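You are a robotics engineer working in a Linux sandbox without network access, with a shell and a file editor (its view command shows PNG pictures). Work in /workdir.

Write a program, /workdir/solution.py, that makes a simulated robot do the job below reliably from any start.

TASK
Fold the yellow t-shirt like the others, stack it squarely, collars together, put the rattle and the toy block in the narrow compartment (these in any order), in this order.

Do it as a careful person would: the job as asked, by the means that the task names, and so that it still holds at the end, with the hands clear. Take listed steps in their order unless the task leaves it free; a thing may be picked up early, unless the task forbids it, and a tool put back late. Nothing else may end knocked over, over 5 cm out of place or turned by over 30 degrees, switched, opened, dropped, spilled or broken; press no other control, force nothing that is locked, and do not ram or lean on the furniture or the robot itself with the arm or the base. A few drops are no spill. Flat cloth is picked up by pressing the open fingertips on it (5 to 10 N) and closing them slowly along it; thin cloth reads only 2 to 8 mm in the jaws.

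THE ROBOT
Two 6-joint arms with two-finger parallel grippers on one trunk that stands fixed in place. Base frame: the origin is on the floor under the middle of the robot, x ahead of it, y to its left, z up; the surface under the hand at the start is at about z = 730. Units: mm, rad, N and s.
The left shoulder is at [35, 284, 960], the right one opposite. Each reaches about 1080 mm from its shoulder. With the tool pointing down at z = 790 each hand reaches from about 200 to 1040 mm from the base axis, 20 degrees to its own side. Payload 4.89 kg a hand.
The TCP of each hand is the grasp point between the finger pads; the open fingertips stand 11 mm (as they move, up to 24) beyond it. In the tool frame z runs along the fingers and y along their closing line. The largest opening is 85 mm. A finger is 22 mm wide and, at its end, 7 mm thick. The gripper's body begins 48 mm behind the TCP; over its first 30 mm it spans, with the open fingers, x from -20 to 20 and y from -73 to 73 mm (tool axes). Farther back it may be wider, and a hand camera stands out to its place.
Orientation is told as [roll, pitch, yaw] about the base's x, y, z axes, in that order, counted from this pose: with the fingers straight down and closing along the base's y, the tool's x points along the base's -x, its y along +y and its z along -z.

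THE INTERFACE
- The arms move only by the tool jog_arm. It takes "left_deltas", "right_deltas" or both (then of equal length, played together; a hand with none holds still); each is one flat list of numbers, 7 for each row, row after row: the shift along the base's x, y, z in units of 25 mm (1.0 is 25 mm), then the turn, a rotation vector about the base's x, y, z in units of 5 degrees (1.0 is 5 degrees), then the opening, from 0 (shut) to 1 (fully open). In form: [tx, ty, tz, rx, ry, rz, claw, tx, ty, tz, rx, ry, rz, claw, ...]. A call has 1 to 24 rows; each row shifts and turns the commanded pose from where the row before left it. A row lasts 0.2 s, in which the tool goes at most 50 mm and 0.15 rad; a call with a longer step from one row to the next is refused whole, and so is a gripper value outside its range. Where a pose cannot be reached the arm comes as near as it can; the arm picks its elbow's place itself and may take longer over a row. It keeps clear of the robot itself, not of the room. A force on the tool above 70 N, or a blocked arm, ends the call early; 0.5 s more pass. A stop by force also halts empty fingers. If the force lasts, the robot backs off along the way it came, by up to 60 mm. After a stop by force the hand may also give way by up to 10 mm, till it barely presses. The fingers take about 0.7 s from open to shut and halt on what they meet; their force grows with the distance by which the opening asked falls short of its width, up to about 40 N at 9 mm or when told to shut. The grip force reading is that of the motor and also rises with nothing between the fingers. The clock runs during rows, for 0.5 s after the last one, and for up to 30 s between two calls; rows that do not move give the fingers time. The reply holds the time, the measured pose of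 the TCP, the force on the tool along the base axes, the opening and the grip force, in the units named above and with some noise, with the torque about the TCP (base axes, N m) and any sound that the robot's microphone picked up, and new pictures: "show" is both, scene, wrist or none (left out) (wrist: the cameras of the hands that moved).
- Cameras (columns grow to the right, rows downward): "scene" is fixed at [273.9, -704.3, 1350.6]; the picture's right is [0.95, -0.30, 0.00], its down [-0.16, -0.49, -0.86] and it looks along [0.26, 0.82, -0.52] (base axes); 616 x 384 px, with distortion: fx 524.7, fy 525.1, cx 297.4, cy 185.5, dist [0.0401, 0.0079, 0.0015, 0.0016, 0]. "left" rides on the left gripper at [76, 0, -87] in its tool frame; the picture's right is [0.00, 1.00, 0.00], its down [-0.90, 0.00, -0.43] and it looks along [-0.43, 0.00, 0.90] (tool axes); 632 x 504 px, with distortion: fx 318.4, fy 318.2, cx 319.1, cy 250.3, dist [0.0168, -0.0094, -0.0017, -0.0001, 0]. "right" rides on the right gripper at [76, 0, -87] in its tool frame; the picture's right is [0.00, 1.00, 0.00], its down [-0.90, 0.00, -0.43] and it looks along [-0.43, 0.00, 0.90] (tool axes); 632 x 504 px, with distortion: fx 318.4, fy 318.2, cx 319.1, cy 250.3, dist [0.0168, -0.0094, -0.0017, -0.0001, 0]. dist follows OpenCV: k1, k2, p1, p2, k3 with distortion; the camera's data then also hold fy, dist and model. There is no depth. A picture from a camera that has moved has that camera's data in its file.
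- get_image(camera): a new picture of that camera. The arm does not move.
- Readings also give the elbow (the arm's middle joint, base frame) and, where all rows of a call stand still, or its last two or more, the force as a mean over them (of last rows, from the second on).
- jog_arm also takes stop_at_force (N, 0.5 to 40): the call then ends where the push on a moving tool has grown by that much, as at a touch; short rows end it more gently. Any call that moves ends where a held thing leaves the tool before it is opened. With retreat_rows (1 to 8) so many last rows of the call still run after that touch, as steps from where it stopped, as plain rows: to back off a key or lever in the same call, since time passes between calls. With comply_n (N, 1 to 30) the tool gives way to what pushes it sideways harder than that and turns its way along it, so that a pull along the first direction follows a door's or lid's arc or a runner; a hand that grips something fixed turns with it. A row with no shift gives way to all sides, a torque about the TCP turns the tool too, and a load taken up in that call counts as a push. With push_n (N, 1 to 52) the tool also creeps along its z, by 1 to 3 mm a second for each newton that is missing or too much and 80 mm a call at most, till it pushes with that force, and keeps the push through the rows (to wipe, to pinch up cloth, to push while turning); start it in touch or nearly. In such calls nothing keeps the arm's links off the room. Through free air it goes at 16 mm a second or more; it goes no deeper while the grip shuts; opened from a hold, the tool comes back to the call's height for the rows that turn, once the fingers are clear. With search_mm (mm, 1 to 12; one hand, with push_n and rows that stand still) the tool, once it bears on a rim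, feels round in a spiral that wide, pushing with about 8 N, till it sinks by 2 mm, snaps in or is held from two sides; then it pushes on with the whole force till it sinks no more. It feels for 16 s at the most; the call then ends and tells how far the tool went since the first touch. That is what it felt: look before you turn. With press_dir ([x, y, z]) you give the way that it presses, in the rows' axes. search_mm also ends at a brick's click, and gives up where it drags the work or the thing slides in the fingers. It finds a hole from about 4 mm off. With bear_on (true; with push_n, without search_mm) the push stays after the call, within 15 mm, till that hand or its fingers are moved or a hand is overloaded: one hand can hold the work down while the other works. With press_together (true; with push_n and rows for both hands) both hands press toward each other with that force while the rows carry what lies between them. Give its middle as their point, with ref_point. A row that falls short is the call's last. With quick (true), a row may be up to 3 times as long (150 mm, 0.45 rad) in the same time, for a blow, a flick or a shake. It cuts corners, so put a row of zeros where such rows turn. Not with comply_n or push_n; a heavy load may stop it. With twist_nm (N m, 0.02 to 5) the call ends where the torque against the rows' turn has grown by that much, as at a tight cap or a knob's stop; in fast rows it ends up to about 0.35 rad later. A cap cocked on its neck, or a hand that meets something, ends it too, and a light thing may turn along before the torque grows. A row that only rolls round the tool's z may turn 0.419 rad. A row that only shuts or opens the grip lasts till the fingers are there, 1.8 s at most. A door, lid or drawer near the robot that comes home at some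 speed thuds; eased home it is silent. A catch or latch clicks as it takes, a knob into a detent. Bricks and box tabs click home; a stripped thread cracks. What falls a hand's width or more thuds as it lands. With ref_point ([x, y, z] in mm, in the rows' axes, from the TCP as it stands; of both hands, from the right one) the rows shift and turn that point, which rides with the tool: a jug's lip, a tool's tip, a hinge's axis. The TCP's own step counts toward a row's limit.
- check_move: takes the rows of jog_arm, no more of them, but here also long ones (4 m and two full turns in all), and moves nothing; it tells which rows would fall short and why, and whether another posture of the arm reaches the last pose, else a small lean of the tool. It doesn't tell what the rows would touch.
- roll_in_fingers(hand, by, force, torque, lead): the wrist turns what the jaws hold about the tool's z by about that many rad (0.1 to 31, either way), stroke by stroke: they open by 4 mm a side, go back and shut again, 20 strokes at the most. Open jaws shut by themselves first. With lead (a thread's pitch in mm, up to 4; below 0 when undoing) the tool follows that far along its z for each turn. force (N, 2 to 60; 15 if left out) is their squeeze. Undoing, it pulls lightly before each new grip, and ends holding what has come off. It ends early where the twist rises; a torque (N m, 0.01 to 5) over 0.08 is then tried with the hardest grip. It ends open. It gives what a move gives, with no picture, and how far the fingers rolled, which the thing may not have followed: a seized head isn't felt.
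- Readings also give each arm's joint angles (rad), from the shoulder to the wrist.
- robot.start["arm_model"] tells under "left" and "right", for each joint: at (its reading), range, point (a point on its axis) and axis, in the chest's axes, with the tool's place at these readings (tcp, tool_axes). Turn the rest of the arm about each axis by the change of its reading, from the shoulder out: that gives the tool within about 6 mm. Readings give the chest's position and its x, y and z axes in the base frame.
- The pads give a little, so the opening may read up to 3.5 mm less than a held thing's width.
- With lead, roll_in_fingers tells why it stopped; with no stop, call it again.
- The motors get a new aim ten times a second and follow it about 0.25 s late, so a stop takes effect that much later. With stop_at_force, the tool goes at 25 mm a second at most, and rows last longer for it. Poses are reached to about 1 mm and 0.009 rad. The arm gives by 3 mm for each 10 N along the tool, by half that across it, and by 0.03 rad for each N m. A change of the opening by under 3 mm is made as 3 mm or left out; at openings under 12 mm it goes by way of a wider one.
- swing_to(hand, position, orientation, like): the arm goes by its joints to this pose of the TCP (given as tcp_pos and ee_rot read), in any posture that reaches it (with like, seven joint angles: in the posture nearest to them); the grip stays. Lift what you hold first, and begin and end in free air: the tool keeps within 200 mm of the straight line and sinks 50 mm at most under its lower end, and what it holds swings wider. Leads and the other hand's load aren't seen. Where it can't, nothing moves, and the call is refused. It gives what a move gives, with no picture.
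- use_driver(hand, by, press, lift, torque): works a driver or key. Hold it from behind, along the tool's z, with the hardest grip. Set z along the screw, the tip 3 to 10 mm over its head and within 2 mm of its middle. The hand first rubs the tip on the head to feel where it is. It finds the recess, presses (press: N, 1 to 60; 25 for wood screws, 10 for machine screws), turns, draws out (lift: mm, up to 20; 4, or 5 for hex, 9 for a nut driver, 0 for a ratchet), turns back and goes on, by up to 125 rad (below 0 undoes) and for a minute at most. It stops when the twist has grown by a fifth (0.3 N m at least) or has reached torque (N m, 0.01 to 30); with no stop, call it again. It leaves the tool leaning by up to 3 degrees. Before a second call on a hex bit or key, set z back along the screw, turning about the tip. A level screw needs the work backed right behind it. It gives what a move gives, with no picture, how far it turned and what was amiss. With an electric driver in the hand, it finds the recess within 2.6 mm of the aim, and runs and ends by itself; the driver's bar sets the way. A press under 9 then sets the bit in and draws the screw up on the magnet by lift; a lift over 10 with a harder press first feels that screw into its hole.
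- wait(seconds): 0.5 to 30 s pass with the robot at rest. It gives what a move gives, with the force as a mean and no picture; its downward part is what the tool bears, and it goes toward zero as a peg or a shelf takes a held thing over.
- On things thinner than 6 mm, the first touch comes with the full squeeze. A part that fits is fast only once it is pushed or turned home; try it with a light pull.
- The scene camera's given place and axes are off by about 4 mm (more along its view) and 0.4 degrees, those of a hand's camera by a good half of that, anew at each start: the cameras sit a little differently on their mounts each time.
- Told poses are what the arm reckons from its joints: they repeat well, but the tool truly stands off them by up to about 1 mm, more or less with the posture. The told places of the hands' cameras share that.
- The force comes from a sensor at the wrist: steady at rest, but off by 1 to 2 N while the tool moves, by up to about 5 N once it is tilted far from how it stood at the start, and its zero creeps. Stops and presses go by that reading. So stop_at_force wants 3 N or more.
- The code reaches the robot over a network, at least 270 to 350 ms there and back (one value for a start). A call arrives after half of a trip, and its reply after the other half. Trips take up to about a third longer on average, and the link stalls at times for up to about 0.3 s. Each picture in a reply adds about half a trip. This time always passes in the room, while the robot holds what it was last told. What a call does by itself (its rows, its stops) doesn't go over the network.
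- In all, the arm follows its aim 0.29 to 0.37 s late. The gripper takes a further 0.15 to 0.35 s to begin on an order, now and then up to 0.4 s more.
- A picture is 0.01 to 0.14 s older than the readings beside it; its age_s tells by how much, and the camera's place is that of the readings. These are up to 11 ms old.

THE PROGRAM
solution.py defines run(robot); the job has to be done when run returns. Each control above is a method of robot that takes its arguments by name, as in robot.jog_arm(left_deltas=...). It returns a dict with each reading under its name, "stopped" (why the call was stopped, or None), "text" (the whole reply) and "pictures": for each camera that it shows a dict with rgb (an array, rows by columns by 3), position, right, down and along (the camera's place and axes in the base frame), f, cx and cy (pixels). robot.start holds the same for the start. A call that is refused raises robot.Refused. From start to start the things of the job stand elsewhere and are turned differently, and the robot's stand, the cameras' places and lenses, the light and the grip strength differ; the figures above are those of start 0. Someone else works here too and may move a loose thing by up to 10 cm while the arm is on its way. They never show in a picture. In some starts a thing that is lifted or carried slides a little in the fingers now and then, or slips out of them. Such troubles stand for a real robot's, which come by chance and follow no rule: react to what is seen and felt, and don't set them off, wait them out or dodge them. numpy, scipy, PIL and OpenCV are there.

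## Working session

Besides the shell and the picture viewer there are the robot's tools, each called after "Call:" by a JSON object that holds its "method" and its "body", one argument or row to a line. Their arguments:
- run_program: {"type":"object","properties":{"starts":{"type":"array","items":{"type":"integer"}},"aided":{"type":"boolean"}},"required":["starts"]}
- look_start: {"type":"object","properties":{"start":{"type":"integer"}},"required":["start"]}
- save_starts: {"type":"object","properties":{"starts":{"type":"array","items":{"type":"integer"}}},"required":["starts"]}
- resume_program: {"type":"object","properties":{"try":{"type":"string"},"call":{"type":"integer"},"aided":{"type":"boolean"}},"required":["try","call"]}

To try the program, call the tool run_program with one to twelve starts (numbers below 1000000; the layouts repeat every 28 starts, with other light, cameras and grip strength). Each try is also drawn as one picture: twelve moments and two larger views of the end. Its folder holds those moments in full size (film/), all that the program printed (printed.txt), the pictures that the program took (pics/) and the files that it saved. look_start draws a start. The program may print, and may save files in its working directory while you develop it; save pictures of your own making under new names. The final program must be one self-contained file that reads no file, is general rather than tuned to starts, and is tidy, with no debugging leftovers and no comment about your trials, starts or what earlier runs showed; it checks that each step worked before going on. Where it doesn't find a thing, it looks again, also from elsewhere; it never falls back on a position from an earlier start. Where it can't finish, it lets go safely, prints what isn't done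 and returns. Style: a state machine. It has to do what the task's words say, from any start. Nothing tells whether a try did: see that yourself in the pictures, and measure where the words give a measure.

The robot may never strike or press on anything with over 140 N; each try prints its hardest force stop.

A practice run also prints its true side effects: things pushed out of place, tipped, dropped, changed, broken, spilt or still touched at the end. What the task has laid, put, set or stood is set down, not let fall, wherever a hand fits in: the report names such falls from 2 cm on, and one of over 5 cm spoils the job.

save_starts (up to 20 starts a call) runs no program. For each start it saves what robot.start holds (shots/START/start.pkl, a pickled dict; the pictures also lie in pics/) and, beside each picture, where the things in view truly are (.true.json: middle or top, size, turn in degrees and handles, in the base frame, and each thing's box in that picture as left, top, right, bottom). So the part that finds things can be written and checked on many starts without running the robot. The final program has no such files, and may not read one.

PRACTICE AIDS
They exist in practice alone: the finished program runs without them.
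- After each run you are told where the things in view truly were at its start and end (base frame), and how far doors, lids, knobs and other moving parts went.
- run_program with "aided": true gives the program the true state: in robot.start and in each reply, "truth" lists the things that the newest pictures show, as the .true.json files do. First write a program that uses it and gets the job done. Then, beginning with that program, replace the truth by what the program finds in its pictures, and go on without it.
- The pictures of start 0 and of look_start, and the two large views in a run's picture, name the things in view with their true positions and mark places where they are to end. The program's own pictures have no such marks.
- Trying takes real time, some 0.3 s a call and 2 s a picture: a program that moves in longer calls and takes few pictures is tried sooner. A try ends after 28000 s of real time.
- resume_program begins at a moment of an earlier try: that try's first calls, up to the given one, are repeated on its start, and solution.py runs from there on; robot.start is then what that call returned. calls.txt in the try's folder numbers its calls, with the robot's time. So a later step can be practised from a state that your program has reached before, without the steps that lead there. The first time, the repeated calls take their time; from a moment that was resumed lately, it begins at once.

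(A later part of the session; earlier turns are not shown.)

```bash
cd /workdir; ls; ls runs | tail -5; cat src/10_base.py src/20_arm.py src/30_motion.py
```

```text
__pycache__
pics
runs
shots
solution.py
src
start0
tmp
tools
030_start419
034_start393
034_start410
034_start417
034_start419
"""Folds the yellow t-shirt, stacks it on the pile and puts the two toys into the narrow compartment.

Lengths are in mm and angles in rad, in the base frame. A pose of a hand is the vector
[x, y, z, yaw, lean_x, lean_y]: the lean is the tilt of the fingers from straight down, as a
level vector that points the way they tilt.
"""
import collections
import contextlib
import enum
import itertools
import math

import cv2
import numpy as np
from scipy import ndimage, optimize
from scipy.spatial.transform import Rotation

HANDS = ("left", "right")
OTHER = {"left": "right", "right": "left"}
SIDE = {"left": 1, "right": -1}
TABLE = 730.0
rad = math.radians


class Setback(Exception):
    """A step did not work out; the job goes on from a new look at things."""


class Missed(Setback):
    """Nothing was taken hold of, so the same step can be tried again."""


# ---------------------------------------------------------------- plane geometry

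def heading(angle):
    return np.array([math.cos(angle), math.sin(angle)])


def angle_of(vector):
    return math.atan2(vector[1], vector[0])


def wrap(angle, period=2 * math.pi):
    return (angle + period / 2) % period - period / 2


def distance(a, b):
    return math.hypot(a[0] - b[0], a[1] - b[1])


class Frame:
    """A place and a direction on the table: s runs along the direction, t to its left."""

    def __init__(self, x, y, angle):
        self.origin, self.angle = np.array([x, y], float), float(angle)
        self.axes = np.array([heading(angle), heading(angle + math.pi / 2)])

    def at(self, s, t):
        return self.place([s, t])

    def place(self, points):
        return self.origin + np.asarray(points, float) @ self.axes

    def moved(self, shift, turn=0.0):
        return Frame(*(self.origin + shift), self.angle + turn)

    def local(self, points):
        return (np.asarray(points, float) - self.origin) @ self.axes.T


# ---------------------------------------------------------------- model of the arms

SHOULDER = {"left": np.array([60.0, 420.0, 960.0]), "right": np.array([60.0, -420.0, 960.0])}
UPPER_ARM, FOREARM, WRIST_OFFSET, WRIST_LINK, HAND_LENGTH = 425.0, 392.0, 133.0, 100.0, 242.0
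LINK_RADII = np.array([75, 95, 62, 85, 42, 44, 46, 48, 30, 18, 28], float)
CAMERA_OFFSET = np.array([-76.0, 0.0, 87.0])
CAMERA_TILT = rad(25.5)
TRUNK_FRONT = 175.0
LEAST_GAP = 14.0
CRUISE = 860.0
PARKED = {"left": np.array([330.0, 680.0, 1050.0, 0, 0, 0]), "right": np.array([400.0, -420.0, 1030.0, 0, 0, 0])}


def pose_at(point, z, yaw=0.0, lean=(0.0, 0.0)):
    return np.array([point[0], point[1], z, yaw, lean[0], lean[1]], float)


def raised(pose, z):
    return pose_at(pose, z, pose[3], pose[4:])


def turn_of(pose):
    """The matrix that turns the hand from pointing straight down to this pose."""
    c, s = math.cos(pose[3]), math.sin(pose[3])
    lean = cv2.Rodrigues(np.array([pose[5], -pose[4], 0.0]))[0]
    return lean @ np.array([[c, -s, 0], [s, c, 0], [0, 0, 1]])


def backed_off(pose, length):
    return np.r_[pose[:3] + length * turn_of(pose)[:, 2], pose[3:]]


def links(hand, pose, most=811.0):
    """The arm at this pose as segments with LINK_RADII round them; None if it can't get there."""
    turn, base, side = turn_of(pose), SHOULDER[hand], SIDE[hand]
    tcp, up = pose[:3], turn[:, 2]
    wrist = tcp + HAND_LENGTH * up
    radius = distance(wrist, base)
    if radius < 200:
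        return None
    azimuth = angle_of(wrist - base) + side * math.asin(WRIST_OFFSET / radius)
    c, s = math.cos(azimuth), math.sin(azimuth)
    ahead, inward = np.array([c, s, 0]), side * np.array([s, -c, 0])
    link = ahead * up[2] - np.array([0, 0, up @ ahead])
    link /= np.linalg.norm(link)
    knee = wrist - WRIST_LINK * link
    out, height = (knee - base) @ ahead, knee[2] - base[2]
    span = math.hypot(out, height)
    roll = pose[3] - azimuth
    roll += wrap(math.atan2(-link @ turn[:, 1], link @ turn[:, 0]) - roll)
    camera = tcp + turn @ CAMERA_OFFSET
    if not (170 < span < most and out > 110 and abs(roll) < rad(170) and camera[2] > TABLE + 72):
        return None
    rise = math.atan2(height, out) + math.acos((UPPER_ARM ** 2 + span ** 2 - FOREARM ** 2) / (2 * UPPER_ARM * span))
    elbow = base + UPPER_ARM * (math.cos(rise) * ahead + np.array([0, 0, math.sin(rise)]))
    jaws = 35 * turn[:, 1]
    segments = np.array([
        [base - [0, 0, 160], base],
        [base, base + 160 * inward],
        [base + 138 * inward, elbow + 138 * inward],
        [elbow + 20 * inward, elbow + 147 * inward],
        [elbow + 7 * inward, knee - 126 * inward],
        [knee - 146 * inward, knee],
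        [knee - 10 * link, wrist + 10 * link],
        [wrist + 20 * up, tcp + 125 * up],
        [tcp + 75 * up - jaws, tcp + 75 * up + jaws],
        [tcp + 50 * up, tcp - 8 * up],
        [tcp + 120 * up, camera],
    ])
    ends = segments[5:].reshape(-1, 3)
    at_trunk = (ends[:, 0] - np.repeat(LINK_RADII[5:], 2) < TRUNK_FRONT) & (ends[:, 2] < 900)
    return None if at_trunk.any() else segments


def gaps_between(first, second):
    """For each pair of links of two arms, the least distance between their surfaces."""
    shares = np.linspace(0, 1, 9)[:, None]
    points = first[:, None, 0] + shares * (first[:, None, 1] - first[:, None, 0])
    starts, runs = second[:, 0], second[:, 1] - second[:, 0]
    offsets = points[:, :, None] - starts
    along = np.clip((offsets * runs).sum(-1) / (runs * runs).sum(-1), 0, 1)
    return np.linalg.norm(offsets - along[..., None] * runs, axis=-1).min(1) - LINK_RADII[:, None] - LINK_RADII


def crowding(first, second):
    """What it costs to have two arms so close; the hands may come closer than the long links."""
    if first is None or second is None:
        return 0.0
    gaps = gaps_between(first, second)
    return math.inf if gaps.min() < LEAST_GAP else (max(0, 50 - min(gaps[:5].min(), gaps[:, :5].min())) / 12) ** 2


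def clears(arm, room, height):
    """Whether the arm passes over things of this height or keeps away from them."""
    points = arm[:, None, 0] + np.linspace(0, 1, 5)[:, None] * (arm[:, None, 1] - arm[:, None, 0])
    radii = LINK_RADII[:, None]
    return ((points[..., 2] - radii > TABLE + height) | (room(points[..., :2]) > radii + 5)).all()


def leaned_into_reach(hand, pose, most=rad(66)):
    """The pose with the least added lean, out from the shoulder or in to it, that the arm reaches."""
    radius = distance(pose, SHOULDER[hand])
    if radius > 1090:
        return None
    outward = (pose[:2] - SHOULDER[hand][:2]) / radius * (1 if radius > 500 else -1)
    for extra in np.arange(0, most + 1e-6, rad(3)):
        leaned = np.r_[pose[:4], pose[4:] + extra * outward]
        if math.hypot(*leaned[4:]) < rad(68) and links(hand, leaned) is not None:
            return leaned
    return None


def steps_between(start, goal, pace, turn=0.13):
    change = goal - start
    return max(1, math.ceil(np.linalg.norm(change[:3]) / pace), math.ceil(np.linalg.norm(change[3:]) / turn))


def free_route(hand, start, goal, other_pose):
    """Way points from start to goal, over the things on the table and clear of the other arm."""
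    other = links(OTHER[hand], other_pose, 816.9)
    first, last = (leaned_into_reach(hand, raised(pose, max(pose[2], CRUISE))) for pose in (start, goal))
    if first is None or last is None:
        return None
    middle = (first + last) / 2
    inward = pose_at(0.75 * middle[:2] + 0.25 * PARKED[hand][:2], middle[2], middle[3], middle[4:])
    home = pose_at(PARKED[hand], PARKED[hand][2], middle[3])
    ahead = pose_at(SHOULDER[hand][:2] * [1, 0.5] + [480, 0], max(middle[2], 950), middle[3])
    for detour in ([], [inward], [ahead], [home]):
        route = [start, first, *detour, last, goal]
        poses = [pose for a, b in zip(route, route[1:]) for pose in np.linspace(a, b, steps_between(a, b, 50, 0.3) + 1)[1:]]
        least = LEAST_GAP
        here = links(hand, start, 816.9)
        if here is not None and other is not None:
            least = min(least, gaps_between(here, other).min() - 3)
        arms = (links(hand, pose, 816.0) for pose in poses)
        if all(arm is not None and (other is None or gaps_between(arm, other).min() > least) for arm in arms):
            return [b for a, b in zip(route, route[1:]) if np.abs(b - a).max() > 1e-6] or [goal]
    return None


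def viewpoint(hand, point, height, yaw=0.0):
    """(tilt, pose) from which the hand's camera looks at the point, as nearly from above as it can."""
    azimuth = angle_of(np.asarray(point) - SHOULDER[hand][:2])
    for tilt in np.radians([0, 7, 14, 21, 28, 35, 42, 49]):
        for way in (yaw, (yaw + azimuth) / 2, azimuth):
            pose = pose_at(point - height * math.sin(tilt) * heading(way), TABLE + height * math.cos(tilt),
                           way, (tilt - CAMERA_TILT) * heading(way))
            pose[:3] -= turn_of(pose) @ CAMERA_OFFSET
            if links(hand, pose) is not None:
                return tilt + 0.5 * abs(way - yaw), pose
    return None


# ---------------------------------------------------------------- planning what the hands carry

Stop = collections.namedtuple("Stop", "point z turn tilt", defaults=(0.0, (0.0, 0.0)))


class Carry:
    """What one hand is to do: grip at a point, closing along a direction, and go through stops.

    A stop's turn and tilt are counted from the grip. The closing direction may be
    off by slack. At the grip the hand leans only about its closing line, so that both fingers
    touch alike; at the stops it may lean by more_lean to reach them. fits(hand, grip) may rule
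    out a grip.
    """

    def __init__(self, point, closing, stops, slack=0.0, z=TABLE + 31, most_lean=rad(32), more_lean=rad(66), fits=None):
        self.point, self.closing, self.stops, self.fits = np.asarray(point, float), closing, stops, fits
        self.slack, self.z, self.most_lean, self.more_lean = slack, z, most_lean, more_lean

    def ways(self, hand, most=24):
        """The best ways to do it, as (cost, poses); the poses are hover, grip and the stops."""
        offs = [off for off in np.radians([0, 15, -15, 30, -30, 45, -45, 55, -55, 70, -70, 90]) if abs(off) <= self.slack + 1e-6]
        leans = [lean for lean in np.radians([0, 10, -10, 20, -20, 30, -30, 40, -40, 50, -50, 57, -57, 63, -63])
                 if abs(lean) <= self.most_lean]
        azimuth = angle_of(self.point - SHOULDER[hand][:2])
        choices = [(abs(off) / 0.4 + (lean / 0.25) ** 2 + 0.05 * abs(wrap(self.closing + off + flip - azimuth)),
                    azimuth + wrap(self.closing + off + flip - azimuth), lean)
                   for off in offs for flip in (math.pi / 2, -math.pi / 2) for lean in leans]
        found = []
        for cost, yaw, lean in sorted(choices):
            short = 8 * math.tan(lean) * heading(yaw)
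            grip = pose_at(self.point - short, self.z, yaw, lean * heading(yaw))
            if links(hand, grip) is None or (self.fits and not self.fits(hand, grip)):
                continue
            hover = leaned_into_reach(hand, backed_off(grip, 95), rad(12))
            poses = None if hover is None else self.from_grip(hand, grip)
            if poses is not None:
                found.append((cost + poses[0], [hover, grip] + poses[1]))
                if len(found) == most:
                    break
        return sorted(found, key=lambda way: way[0])

    def from_grip(self, hand, grip):
        """(cost, poses) of the stops for a hand that grips in this pose, or None."""
        poses, added = [], 0.0
        for point, z, turn, tilt in (Stop(*stop) for stop in self.stops):
            spin = Frame(0, 0, turn)
            wanted = pose_at(point + spin.place(grip[:2] - self.point), z, grip[3] + turn, spin.place(grip[4:]) + tilt)
            pose = leaned_into_reach(hand, wanted, self.more_lean)
            if pose is None:
                return None
            poses.append(pose)
            added = max(added, distance(pose[4:], wanted[4:]))
        return added / 0.4, poses


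def agree(ways):
    """From each hand's ways, (cost, {hand: poses}) of the best in which the arms stay apart, or None."""
    if len(ways) == 1:
        (hand, options), = ways.items()
        return (options[0][0], {hand: options[0][1]}) if options else None
    arms = {}

    def arms_of(hand, index):
        if (hand, index) not in arms:
            arms[hand, index] = [links(hand, pose, 816.9) for pose in ways[hand][index][1]]
        return arms[hand, index]

    best = math.inf, None
    pairs = itertools.product(enumerate(ways["left"]), enumerate(ways["right"]))
    for (i, left), (j, right) in sorted(pairs, key=lambda pair: pair[0][1][0] + pair[1][1][0]):
        if left[0] + right[0] >= best[0]:
            break
        cost = left[0] + right[0] + max(map(crowding, arms_of("left", i), arms_of("right", j)))
        if cost < best[0]:
            best = cost, {"left": left[1], "right": right[1]}
    return best if best[1] else None


def ranked_plans(alternatives):
    """The plans for those alternatives that have one, cheapest first. An alternative is a dict of hand: Carry."""
    plans = [agree({hand: carry.ways(hand) for hand, carry in carries.items()}) for carries in alternatives]
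    return sorted((plan for plan in plans if plan), key=lambda plan: plan[0])


def best_plan(alternatives):
    return next(iter(ranked_plans(alternatives)), None)


# ---------------------------------------------------------------- driving the arms

class Arms:
    """Moves the hands through poses and keeps the newest readings."""

    def __init__(self, robot):
        self.robot, self.reading = robot, robot.start
        self.opening = {hand: min(1.0, self.width(hand) / 84) if self.width(hand) > 10 else 0.0 for hand in HANDS}
        self.empty_width = dict.fromkeys(HANDS, 0.4)

    def width(self, hand):
        return self.reading[f"{hand}_gripper_width"]

    def holds(self, hand):
        return self.opening[hand] == 0 and self.width(hand) > self.empty_width[hand] + 0.55

    def measure_empty_width(self):
        self.set_jaws(HANDS, [0.0] * 3)
        self.empty_width = {hand: self.width(hand) for hand in HANDS}
        self.set_jaws(HANDS, [1.0])

    def pose(self, hand):
        turn = Rotation.from_euler("xyz", self.reading[f"{hand}_ee_rot"]).as_matrix()
        level = -turn[:2, 2]
        size = np.linalg.norm(level)
        lean = level * math.atan2(size, turn[2, 2]) / max(size, 1e-9)
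        yaw = angle_of((turn_of(np.r_[0, 0, 0, 0, lean]).T @ turn)[:2, 0])
        joints = self.reading[f"{hand}_joint angles"]
        rough = SIDE[hand] * (joints[6] - joints[0])
        return np.r_[self.reading[f"{hand}_tcp_pos"], rough + wrap(yaw - rough), lean]

    def jog(self, rows, **options):
        """Plays the rows. Returns True if a touch that was asked for ended them."""
        count = len(next(iter(rows.values())))
        for first in range(0, count, 24):
            deltas = {f"{hand}_deltas": np.ravel(some[first:first + 24]).tolist() for hand, some in rows.items()}
            try:
                self.reading = self.robot.jog_arm(**deltas, **options)
            except self.robot.Refused as refusal:
                raise Setback(f"a move was refused: {refusal}") from refusal
            if self.reading["stopped"]:
                if "stop_at_force" in options:
                    return True
                raise Setback(f"a move was stopped: {self.reading['stopped']}")
        return False

    def follow(self, paths, pace=45.0, rest=0, **options):
        """Takes the hands together through their lists of poses, at most pace mm a row."""
        here = {hand: self.pose(hand) for hand in paths}
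        rows = {hand: [] for hand in paths}
        for goals in zip(*paths.values()):
            count = max(steps_between(here[hand], goal, pace) for hand, goal in zip(paths, goals))
            for hand, goal in zip(paths, goals):
                for pose in np.linspace(here[hand], goal, count + 1)[1:]:
                    turn = Rotation.from_matrix(turn_of(pose) @ turn_of(here[hand]).T).as_rotvec()
                    rows[hand].append([*(pose[:3] - here[hand][:3]) / 25, *turn / rad(5), self.opening[hand]])
                    here[hand] = pose
        for hand in paths:
            rows[hand] += [[0] * 6 + [self.opening[hand]]] * rest
        touched = self.jog(rows, **options)
        if not touched and any(np.linalg.norm(self.pose(hand)[:3] - here[hand][:3]) > 15 for hand in paths):
            raise Setback("a hand fell short of its aim")
        return touched

    def set_jaws(self, hands, openings, **options):
        for hand in hands:
            self.opening[hand] = openings[-1]
        self.jog({hand: [[0] * 6 + [opening] for opening in openings] for hand in hands}, **options)

    def routes_to(self, goals, parked=False):
        """[(hand, way points)] in an order that works, from where the hands are or with the free ones parked."""
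        for order in itertools.permutations(goals):
            here = {hand: PARKED[hand] if parked and not self.holds(hand) else self.pose(hand) for hand in HANDS}
            routes = []
            for hand in order:
                routes.append((hand, free_route(hand, here[hand], goals[hand], here[OTHER[hand]])))
                here[hand] = goals[hand]
            if all(route for _, route in routes):
                return routes
        return None

    def travel(self, goals, opening=None):
        """Brings the hands, one after the other, through free air to their goals; an idle hand is parked."""
        self.park([hand for hand in HANDS if hand not in goals and not self.holds(hand)])
        routes = self.routes_to(goals)
        if routes is None:
            self.park([hand for hand in HANDS if not self.holds(hand)])
            routes = self.routes_to(goals)
        if routes is None:
            raise Setback("there is no free way for a hand")
        for hand, route in routes:
            if opening is not None:
                self.opening[hand] = opening
            self.follow({hand: route})

    def park(self, hands):
        """Takes these hands out of the way, and with them another free hand that bars their way."""
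        for group in (hands, [hand for hand in HANDS if hand in hands or not self.holds(hand)]):
            away = [hand for hand in group if np.abs((self.pose(hand) - PARKED[hand]) * [1, 1, 1, 50, 50, 50]).max() > 10]
            routes = self.routes_to({hand: PARKED[hand] for hand in away})
            if routes is not None:
                for hand, route in routes:
                    self.follow({hand: route})
                return

    def picture(self, hand):
        """A picture from the hand's camera; its fingers must be wide open."""
        if self.width(hand) < 82:
            self.set_jaws([hand], [1.0, 1.0])
        return self.robot.get_image(camera=hand)["pictures"][hand]

    def look(self, point, height=440.0, yaw=0.0, hands=HANDS):
        """A picture of the point, taken by the free hand that sees it best."""
        views = {hand: viewpoint(hand, np.asarray(point, float), height, yaw) for hand in hands if not self.holds(hand)}
        views = {hand: view for hand, view in views.items() if view}
        if not views:
            raise Setback("no camera can be brought to the place")
        hand = min(views, key=lambda hand: views[hand][0] + abs(distance(point, SHOULDER[hand]) - 550) / 2000)
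        self.travel({hand: views[hand][1]}, opening=1.0)
        return self.picture(hand)

    def pinch(self, plan, opening=0.35, force=6):
        """Presses the fingertips on the cloth at the plan's grips and closes them along it."""
        try:
            self.travel({hand: poses[0] for hand, poses in plan.items()}, opening)
            self.follow({hand: [poses[1]] for hand, poses in plan.items()}, pace=35)
        except Setback as setback:
            raise Missed(str(setback)) from setback
        try:
            self.set_jaws(plan, [opening, opening, opening / 2, 0.0], push_n=force)
        except Setback:
            self.set_jaws(plan, [0.0])
        if not all(self.holds(hand) for hand in plan):
            self.let_go(list(plan))
            raise Missed("the cloth was missed")

    def carry(self, paths, pace=35.0, rest=0):
        self.follow(paths, pace, rest)
        if not all(self.holds(hand) for hand in paths):
            raise Setback("what was carried has slipped from the fingers")

    def let_go(self, hands, opening=0.42):
        """Opens the fingers and draws them up and away."""
        self.set_jaws(hands, [opening] * 3)
        self.lift_off(hands)

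    def lift_off(self, hands):
        above = {hand: self.pose(hand) for hand in hands}
        for hand, pose in above.items():
            higher = leaned_into_reach(hand, raised(backed_off(pose, 40), pose[2] + 70))
            above[hand] = [backed_off(pose, 70) if higher is None else higher]
        self.follow(above, pace=35)
```

```bash
cd /workdir; cat src/40_vision.py src/50_shirt.py
```

```text
# ---------------------------------------------------------------- seeing

FINGER_IN_PICTURE = np.array([(-330, 138), (-270, 136), (-217, 114), (-178, 61), (-136, 39), (-105, 41),
                              (-101, 96), (-143, 185), (-132, 215), (-84, 196), (0, 196), (0, 300), (-330, 300)])
TABLE_TINT = np.log([0.79, 1.0, 1.25])


def disc(size):
    return cv2.getStructuringElement(cv2.MORPH_ELLIPSE, (int(size) | 1, int(size) | 1))


def opened(mask, size):
    return cv2.morphologyEx(mask.astype(np.uint8), cv2.MORPH_OPEN, disc(size)).astype(bool)


def closed(mask, size):
    return cv2.morphologyEx(mask.astype(np.uint8), cv2.MORPH_CLOSE, disc(size)).astype(bool)


def grown(mask, size):
    return cv2.dilate(mask.astype(np.uint8), disc(size)).astype(bool)


def part_with_most(mask, weight):
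    """The connected part of the mask that holds the most weight."""
    labels, count = ndimage.label(mask)
    if count == 0 or not (mask * weight).any():
        return np.zeros_like(mask)
    return labels == 1 + np.argmax(ndimage.sum(weight, labels, range(1, count + 1)))


class Grid:
    """Square cells on a level plane; arrays over it are indexed [y, x]."""

    def __init__(self, centre, half, cell):
        self.cell, self.corner = cell, np.asarray(centre, float) - half
        columns, rows = (2 * np.broadcast_to(half, 2) / cell).astype(int)
        self.points = self.corner + cell * np.stack(np.meshgrid(np.arange(columns), np.arange(rows)), -1)

    def index(self, points):
        return (np.asarray(points) - self.corner) / self.cell

    def sample(self, field, points):
        index = self.index(points)
        return ndimage.map_coordinates(field, [index[..., 1].ravel(), index[..., 0].ravel()], order=1,
                                       mode="nearest").reshape(index.shape[:-1])

    def drawn(self, polygons):
        mask = np.zeros(self.points.shape[:2], np.uint8)
        for polygon in polygons:
            cv2.fillConvexPoly(mask, cv2.convexHull(np.round(16 * self.index(polygon)).astype(np.int32)), 1, shift=4)
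        return mask.astype(bool)


def balanced(rgb):
    """The picture, smoothed and with its colour cast taken out; the blue table top serves as the reference."""
    rgb = cv2.GaussianBlur(rgb.astype(np.float32), (0, 0), 0.8)
    samples = rgb[::4, ::4].reshape(-1, 3) + 1
    tints = np.log(samples / samples[:, 1:2])
    table = (tints[:, 0] < -0.06) & (tints[:, 2] > 0.07) & (samples[:, 2] > 55) & (samples[:, 2] < 235)
    if table.mean() < 0.08:
        return rgb
    gains = np.exp(0.75 * (TABLE_TINT - np.median(tints[table], 0))).astype(np.float32)
    return np.minimum(rgb * (1 + (gains - 1) * (1 - (rgb / 255) ** 8)), 255)


class TopView:
    """A hand camera's picture, laid on a grid at height z and sorted by colour."""

    def __init__(self, picture, grid, z=TABLE):
        self.grid, self.z, self.eye = grid, z, np.asarray(picture["position"], float)
        rays = np.dstack([grid.points, np.full(grid.points.shape[:2], z)]) - self.eye
        depth = np.maximum(rays @ picture["along"], 1e-3)
        x, y = np.clip(rays @ picture["right"] / depth, -1.4, 1.4), np.clip(rays @ picture["down"] / depth, -1.4, 1.4)
        k1, k2, p1, p2, k3 = picture.get("dist", np.zeros(5))
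        r2 = x * x + y * y
        radial = 1 + r2 * (k1 + r2 * (k2 + r2 * k3))
        u = picture["cx"] + picture["f"] * (x * radial + 2 * p1 * x * y + p2 * (r2 + 2 * x * x))
        v = picture["cy"] + picture.get("fy", picture["f"]) * (y * radial + p1 * (r2 + 2 * y * y) + 2 * p2 * x * y)
        u, v = u.astype(np.float32), v.astype(np.float32)
        free = np.ones(picture["rgb"].shape[:2], np.uint8)
        for mirror in (1, -1):
            finger = FINGER_IN_PICTURE * [mirror, 1] + [picture["cx"], picture["cy"]]
            cv2.fillPoly(free, [finger.astype(np.int32)], 0)
        self.seen = cv2.remap(cv2.erode(free, disc(7), borderValue=0), u, v, cv2.INTER_NEAREST).astype(bool)
        self.rgb = cv2.remap(balanced(picture["rgb"]), u, v, cv2.INTER_LINEAR)
        self.bright = self.rgb.max(2) + 1
        self.red = (self.rgb[..., 0] - self.rgb[..., 1]) / self.bright
        self.green = (self.rgb[..., 1] - self.rgb[..., 2]) / self.bright

    def table(self):
        return self.seen & (self.red < -0.02) & (self.green < -0.02) & (self.red + self.green < -0.09)

    def clear_table(self):
        """The table without the doubtful shades of blue, which a window or the robot may have too."""
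        table, blue = self.table(), -self.red - self.green
        if not table.any():
            return table
        return table & (blue > 0.6 * np.median(blue[table])) & (self.bright > 0.45 * np.median(self.bright[table]))

    def wood(self):
        return self.seen & (self.red > 0.05) & (self.green > 0.55 * self.red) & (self.red + self.green > 0.17)

    def pink(self):
        burnt = (self.rgb[..., 0] > 240) & (self.red > -0.004) & (np.abs(self.green - 0.01) < 0.05)
        return self.seen & (burnt | (self.red > 0.05) & (self.green < 0.4 * self.red) & (self.green > -0.7 * self.red))

    def leaf(self):
        return self.seen & (self.red < -0.07) & (self.green > 0.08)

    def flower(self):
        """The green leaf and the orange heart of the print."""
        heart = self.seen & (self.red > 0.26) & (self.green > 0.2) & (self.bright > 70)
        return self.leaf() | opened(heart, 9 / self.grid.cell)

    def shirt(self):
        """The yellow cloth, with its print and the places where the light burns it white."""
        yellow = self.seen & (self.green > 1.75 * self.red + 0.04) & (self.red > -0.06) & (self.green > 0.05)
        core = yellow & (self.green > 0.2) & (self.green > 2.3 * self.red)
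        burnt = self.seen & (self.rgb[..., :2].min(2) > 225) & (self.red + self.green > -0.04) & (self.red < 0.05)
        mask = opened(closed(yellow | burnt, 5 / self.grid.cell), 5 / self.grid.cell)
        mask = part_with_most(mask, core)
        in_shade = closed(mask, 36 / self.grid.cell) & self.seen & (self.green > 0.15) & (self.red > -0.06)
        mask = ndimage.binary_fill_holes(opened(mask | in_shade, 5 / self.grid.cell))
        return mask & ((mask & core).sum() * self.grid.cell ** 2 > 1500)

    def silhouette(self, solids):
        """Where convex solids, each a set of points in space, cover the grid as the camera sees them."""
        return self.grid.drawn([self.eye[:2] + (points[:, :2] - self.eye[:2]) * (self.eye[2] - self.z) /
                                (self.eye[2] - points[:, 2:]) for points in solids])

    def fit(self, mask, solids, guesses):
        """(score up to 1, Frame) of the model whose silhouette matches the mask best."""
        sign = np.where(mask, 1, -1) * self.seen

        def score(place):
            frame = Frame(*place)
            inside = self.silhouette([np.c_[frame.place(points[:, :2]), points[:, 2]] for points in solids])
            rim = grown(inside, 17 / self.grid.cell) & ~inside
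            return (sign[inside].sum() - 2 * (mask & rim).sum()) / max(inside.sum(), 1)

        best, place = max(((score(guess), tuple(guess)) for guess in guesses))
        size = max(np.abs(points[:, :2]).max() for points in solids)
        for step in (8, 4, 2, 1, 0.5):
            moves = np.vstack([np.eye(3), -np.eye(3)]) * [step, step, step / size]
            for _ in range(12):
                better, there = max((score(place + move), tuple(place + move)) for move in moves)
                if better <= best:
                    break
                best, place = better, there
        return best, Frame(*place)


def box(length, width, bottom, top):
    return np.array(list(itertools.product((-length / 2, length / 2), (-width / 2, width / 2), (bottom, top))))


def egg(s, z, length, radius):
    return np.array([[s + length * math.cos(a), radius * math.sin(a) * math.cos(b), z + radius * math.sin(a) * math.sin(b)]
                     for a in np.linspace(0, math.pi, 7) for b in np.linspace(0, 2 * math.pi, 10, endpoint=False)])


# The tray's frame points the way the collars do; the narrow compartment lies at one of its ends.
TRAY = [box(240, 320, TABLE, TABLE + 26)]
TRAY_FLOOR = TABLE + 5
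COMPARTMENT_OFFSET = 109.0
PILE_LENGTH, PILE_WIDTH, PILE_TOP = 178.0, 163.0, TABLE + 45
TOY_SOLIDS = {
    "toy block": [box(40, 40, TABLE, TABLE + 40)],
    "rattle": [egg(30, TABLE + 18.5, 21, 18.5), egg(-42, TABLE + 12, 10, 12),
               np.vstack([egg(10, TABLE + 17, 1, 6.5), egg(-36, TABLE + 13, 1, 6.5)])],
}


def footprint(name, toy):
    return toy.place(np.vstack(TOY_SOLIDS[name])[:, :2])


def pink_shirt(view):
    pink = opened(view.pink(), 7 / view.grid.cell)
    shirt = part_with_most(pink, np.maximum(view.red - 0.06, 0) * view.bright * (view.bright > 50))
    return ndimage.binary_fill_holes(closed(shirt, 15 / view.grid.cell))


def glimpse_pile(picture):
    """The middle of what the picture shows of the pile, or None."""
    view = TopView(picture, Grid((750, 50), (450, 600), 3.0), PILE_TOP - 6)
    mask = pink_shirt(view)
    beside_wood = (grown(mask, 21) & opened(view.wood(), 3)).sum() > 60
    return view.grid.points[mask].mean(0) if mask.sum() > 300 and beside_wood else None


def find_pile(picture, near):
    """The frame of the top shirt of the pile, pointing to its collar; None if it isn't wholly in view."""
    view = TopView(picture, Grid(near, 170, 1.0), PILE_TOP - 6)
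    mask = pink_shirt(view)
    if not 17000 < mask.sum() < 34000 or (grown(mask, 7) & ~view.seen).any():
        return None
    points = view.grid.points[mask]
    centre, _, angle = cv2.minAreaRect(points.astype(np.float32))
    inner = ~grown(~mask, 25)
    stem, blossom = inner & view.leaf(), inner & view.flower() & ~view.leaf()
    way = 0.0
    if stem.any() and blossom.any():
        way = angle_of(view.grid.points[blossom].mean(0) - view.grid.points[stem].mean(0))
    frame = Frame(*centre, way + wrap(rad(angle) - way, math.pi / 2))
    for _ in range(2):
        local = frame.local(points)
        stations = np.arange(-45, 46, 5)
        middles = [np.mean(np.percentile(local[np.abs(local[:, 0] - s) < 2.5, 1], [0, 100])) for s in stations]
        slope, shift = np.polyfit(stations, middles, 1)
        frame = Frame(*frame.at(np.mean(np.percentile(local[:, 0], [0.2, 99.8])), shift), frame.angle + slope)
    return frame


def find_tray(picture, guesses, stacked):
    """The frame of the tray near one of the guessed frames, or None. stacked: the shirt lies in it."""
    view = TopView(picture, Grid(guesses[0].origin, 340, 2.0))
    mask = opened(view.wood() | view.pink(), 3)
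    mask = mask | view.shirt() if stacked else mask & ~view.shirt()
    score, frame = view.fit(ndimage.binary_fill_holes(closed(mask, 11)), TRAY, [[*guess.origin, guess.angle] for guess in guesses])
    return frame if score > 0.6 else None


def find_toys_in(picture, compartment):
    """{name: place along the compartment} of the toys in it: the pale block, and the rattle by its green band."""
    view = TopView(picture, Grid(compartment.origin, 140, 1.0), TRAY_FLOOR + 28)
    local = compartment.local(view.grid.points)
    inside, warm = view.seen & (np.abs(local) < (108, 38)).all(-1), view.red + view.green
    pale = inside & (warm < 0.62 * np.median(warm[inside])) & (view.bright > 1.15 * np.median(view.bright[inside]))
    block = opened(closed(pale & (view.red > -0.02), 13), 21)
    band = opened(inside & (view.red < 0.2 * np.median(view.red[inside])) & (view.green > -0.1) & ~grown(block, 9), 5)
    return {name: local[mask][:, 0].mean() for name, mask, least in (("toy block", block, 600), ("rattle", band, 110))
            if mask.sum() > least}


def find_toys(picture, near, half, allowed, wholly=True):
    """{name: (score, Frame)} of the toys that lie (wholly) in view, where allowed(points) is true."""
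    wide = TopView(picture, Grid(near, half, 2.0), TABLE + 15)
    things = opened(closed(wide.seen & ~wide.table(), 3), 3) & allowed(wide.grid.points)
    labels, count = ndimage.label(things)
    found = {}
    for blob in (labels == label for label in range(1, count + 1)):
        warm = (wide.red + wide.green)[blob].mean()
        if not 1100 < blob.sum() * 4 < 6000 or warm < 0.05 or (wholly and (grown(blob, 3) & ~wide.seen).any()):
            continue
        centre = wide.grid.points[blob].mean(0)
        view = TopView(picture, Grid(centre, 90, 1.0), TABLE + 15)
        mask = closed(view.seen & ~view.table() & (view.red + view.green > -0.12), 3) & allowed(view.grid.points)
        mask &= wide.grid.sample(grown(blob, 5).astype(float), view.grid.points) > 0.5
        fits = [(*view.fit(ndimage.binary_fill_holes(mask), solids, [[*centre, a] for a in np.arange(0, period, 0.26)]), name)
                for (name, solids), period in zip(TOY_SOLIDS.items(), (math.pi / 2, 2 * math.pi))]
        score, frame, name = max(fits, key=lambda fit: fit[0])
        if score > max(0.48, found.get(name, (0,))[0]):
            found[name] = score, frame
    return found


class TableMap:
    """What is known of the table: its edges and the room between the things that stay on it."""

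    def __init__(self):
        self.grid = Grid((700, 200), (600, 950), 4.0)
        self.bare, self.top, self.cloth, self.taken = (np.zeros(self.grid.points.shape[:2], bool) for _ in range(4))
        self.front = self.back = self.right = self.tall = None

    def add(self, picture):
        view = TopView(picture, self.grid)
        self.bare |= opened(view.table(), 3)
        self.top |= opened(view.clear_table(), 5)
        self.cloth |= view.shirt()

    def find_edges(self, tray):
        """Finds the front and the back edge. Nothing is put down to the right of the tray."""
        self.right = tray.place(TRAY[0][:, :2])[:, 1].min()
        top = part_with_most(self.top, self.top) & (self.grid.points[..., 1] > self.right)
        xs = np.where(top, self.grid.points[..., 0], np.nan)[top.sum(1) > 40]
        if len(xs) < 50:
            raise Setback("the table isn't seen")
        self.front, self.back = np.percentile(np.nanmin(xs, 1), 25), np.percentile(np.nanmax(xs, 1), 85) + 15

    def inside(self, points):
        """How far the points lie inside the table's edges."""
        x, y = np.moveaxis(np.asarray(points), -1, 0)
        return np.minimum.reduce([x - self.front, self.back - x, y - self.right])

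    def under(self, *trays):
        """The cells that a tray covers on its way between these frames."""
        return self.grid.drawn([np.vstack([tray.place(TRAY[0][:, :2]) for tray in trays])])

    def settle(self, tray, toys):
        """Marks the cells of the things that stay; those at the back of the table count as tall."""
        free = self.bare | grown(self.cloth | self.under(tray), 13) | (self.inside(self.grid.points) < 10)
        for frame in toys:
            free |= np.linalg.norm(self.grid.points - frame.origin, axis=-1) < 75
        self.taken = ~closed(free, 7)
        self.tall = self.room(self.taken & (self.grid.points[..., 0] > self.front + 470))

    def room(self, cells):
        """A function that tells how far points are from the nearest of these cells."""
        field = self.grid.cell * ndimage.distance_transform_edt(~cells) if cells.any() else np.full(cells.shape, 1e4)
        return lambda points: self.grid.sample(field, points)


# ---------------------------------------------------------------- the shirt's shape

def traced(corners, step):
    """Points at even steps along the line through the corners."""
    run = np.r_[0, np.cumsum(np.linalg.norm(np.diff(corners, axis=0), axis=1))]
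    stations = np.linspace(0, run[-1], max(2, round(run[-1] / step) + 1))
    return np.c_[np.interp(stations, run, corners[:, 0]), np.interp(stations, run, corners[:, 1])]


def mirrored(half):
    return np.vstack([half[::-1] * [1, -1], half])


def depth_field(grid, mask):
    """How far each cell lies inside the mask; below 0 outside."""
    return grid.cell * (ndimage.distance_transform_edt(mask) - ndimage.distance_transform_edt(~mask) + 0.5 - mask)


# In the shirt's frame s runs from the tips of the collar to the hem.
LENGTH, HALF_WIDTH = 346.0, 126.0
SLEEVE_TIP = (92.0, 205.0)
HALF_PATTERN = np.array([(10, 0), (8, 22), (0, 44), (12, 50), (40, 110), SLEEVE_TIP, (160, 164), (149, 130),
                         (LENGTH, HALF_WIDTH), (LENGTH, 0)])
PATTERN = mirrored(HALF_PATTERN)
SHOULDER_LINE = traced(mirrored(np.vstack([HALF_PATTERN[:5], (51, 130)])), 5)
BODY_LINE = traced(np.array([(190, -129), (LENGTH, -HALF_WIDTH), (LENGTH, HALF_WIDTH), (190, 129)]), 10)
PATTERN_GRID = Grid((170, 0), 500, 2.0)
PATTERN_DEPTH = depth_field(PATTERN_GRID, cv2.fillPoly(np.zeros((500, 500), np.uint8),
                                                       [PATTERN_GRID.index(PATTERN).round().astype(np.int32)], 1) > 0)


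class Outline:
    """The shirt as it is seen from above."""

    def __init__(self, grid, mask, flower):
        self.grid, self.mask = grid, mask
        self.points, self.flower = grid.points[mask], grid.points[mask & flower]
        self.centre, self.area = self.points.mean(0), mask.sum() * grid.cell ** 2
        self.depth = depth_field(grid, mask)
        contours = cv2.findContours(mask.astype(np.uint8), cv2.RETR_EXTERNAL, cv2.CHAIN_APPROX_NONE)[0]
        rim = ndimage.gaussian_filter1d(max(contours, key=len)[:, 0].astype(float), 1.0, axis=0, mode="wrap")
        self.rim = traced(grid.corner + grid.cell * np.vstack([rim, rim[:1]]), 2.0)[:-1]

    def depth_at(self, points):
        return self.grid.sample(self.depth, points)

    def inward(self, span):
        """At each point of the rim, the direction that halves its corner, with arms of this span."""
        chord = np.roll(self.rim, -round(span / 2), 0) - np.roll(self.rim, round(span / 2), 0)
        return np.arctan2(-chord[:, 0], chord[:, 1])

    def corners(self):
        """(tip, inward direction, how far it sticks out: 0 to 1) of the outline's points."""
        def bare_share(radius):
            kernel = disc(2 * radius / self.grid.cell).astype(np.float32)
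            return 1 - self.grid.sample(cv2.filter2D(self.mask.astype(np.float32), -1, kernel / kernel.sum()), self.rim)

        sharp, lonely = bare_share(16), bare_share(45)
        peaks = (sharp == ndimage.maximum_filter1d(sharp, 17, mode="wrap")) & (sharp > 0.6)
        return list(zip(self.rim[peaks], self.inward(20)[peaks], ((sharp + lonely) / 2)[peaks]))

    def misfits(self, place, line):
        frame = Frame(*place)
        beyond = np.minimum(PATTERN_GRID.sample(PATTERN_DEPTH, frame.local(self.rim[::12])) + 12, 0)
        return np.r_[self.depth_at(frame.place(line)), beyond / 4] / math.sqrt(len(line))

    def fitted(self, line, guesses):
        """(misfit in mm, Frame) of the best match of this part of the pattern with the rim."""
        distinct = []
        for guess in sorted(guesses, key=lambda place: np.abs(self.misfits(place, line)).sum()):
            if len(distinct) < 10 and all(distance(guess, other) > 15 for other in distinct):
                distinct.append(guess)
        fits = [optimize.least_squares(self.misfits, guess, args=(line,), loss="soft_l1", f_scale=0.4,
                                       x_scale=[1, 1, 0.01], max_nfev=30) for guess in distinct]
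        best = min(fits, key=lambda fit: fit.cost)
        return np.linalg.norm(best.fun), Frame(*best.x)

    def shoulders(self):
        """(misfit, the shirt's frame) as told by the collar and the shoulders alone."""
        return self.fitted(SHOULDER_LINE, [[*(dip - 10 * heading(way)), way]
                                           for dip, inward in zip(self.rim[::2], self.inward(90)[::2])
                                           for way in inward + np.array([-0.2, 0, 0.2])])

    def whole(self, frame):
        """(misfit, the shirt's frame) as told by all its edges but the sleeves'."""
        return self.fitted(np.vstack([SHOULDER_LINE[6:-6:2], BODY_LINE]), [[*frame.origin, frame.angle]])

    def shows_print(self, frame):
        s, t = frame.local(self.flower).T
        return ((s > 50) & (s < 190) & (np.abs(t) < 60)).sum() * self.grid.cell ** 2 > 40

    def across(self, frame, first, last):
        """The right and the left edge between two stations along the frame."""
        s, t = frame.local(self.rim).T
        band = t[(s > first) & (s < last)]
        if len(band) < 4:
            raise Setback("the shirt isn't where it was laid")
        return band.min(), band.max()

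    def along(self, frame, right, left):
        """The near and the far edge between two lines along the frame."""
        return self.across(frame.moved(0, -math.pi / 2), -left, -right)

    def squared(self, frame):
        """(frame, length, width) of the folded shirt; the frame stands at its middle, turned to its sides."""
        for _ in range(2):
            near, far = self.along(frame, -55, 55)
            stations = np.linspace(near + 45, far - 25, 9)
            edges = np.array([self.across(frame, s - 8, s + 8) for s in stations])
            slope, shift = np.polyfit(stations - (near + far) / 2, edges.mean(1), 1)
            frame = Frame(*frame.at((near + far) / 2, shift), frame.angle + slope)
        return frame, far - near, np.ptp(frame.local(self.rim)[:, 1])
```

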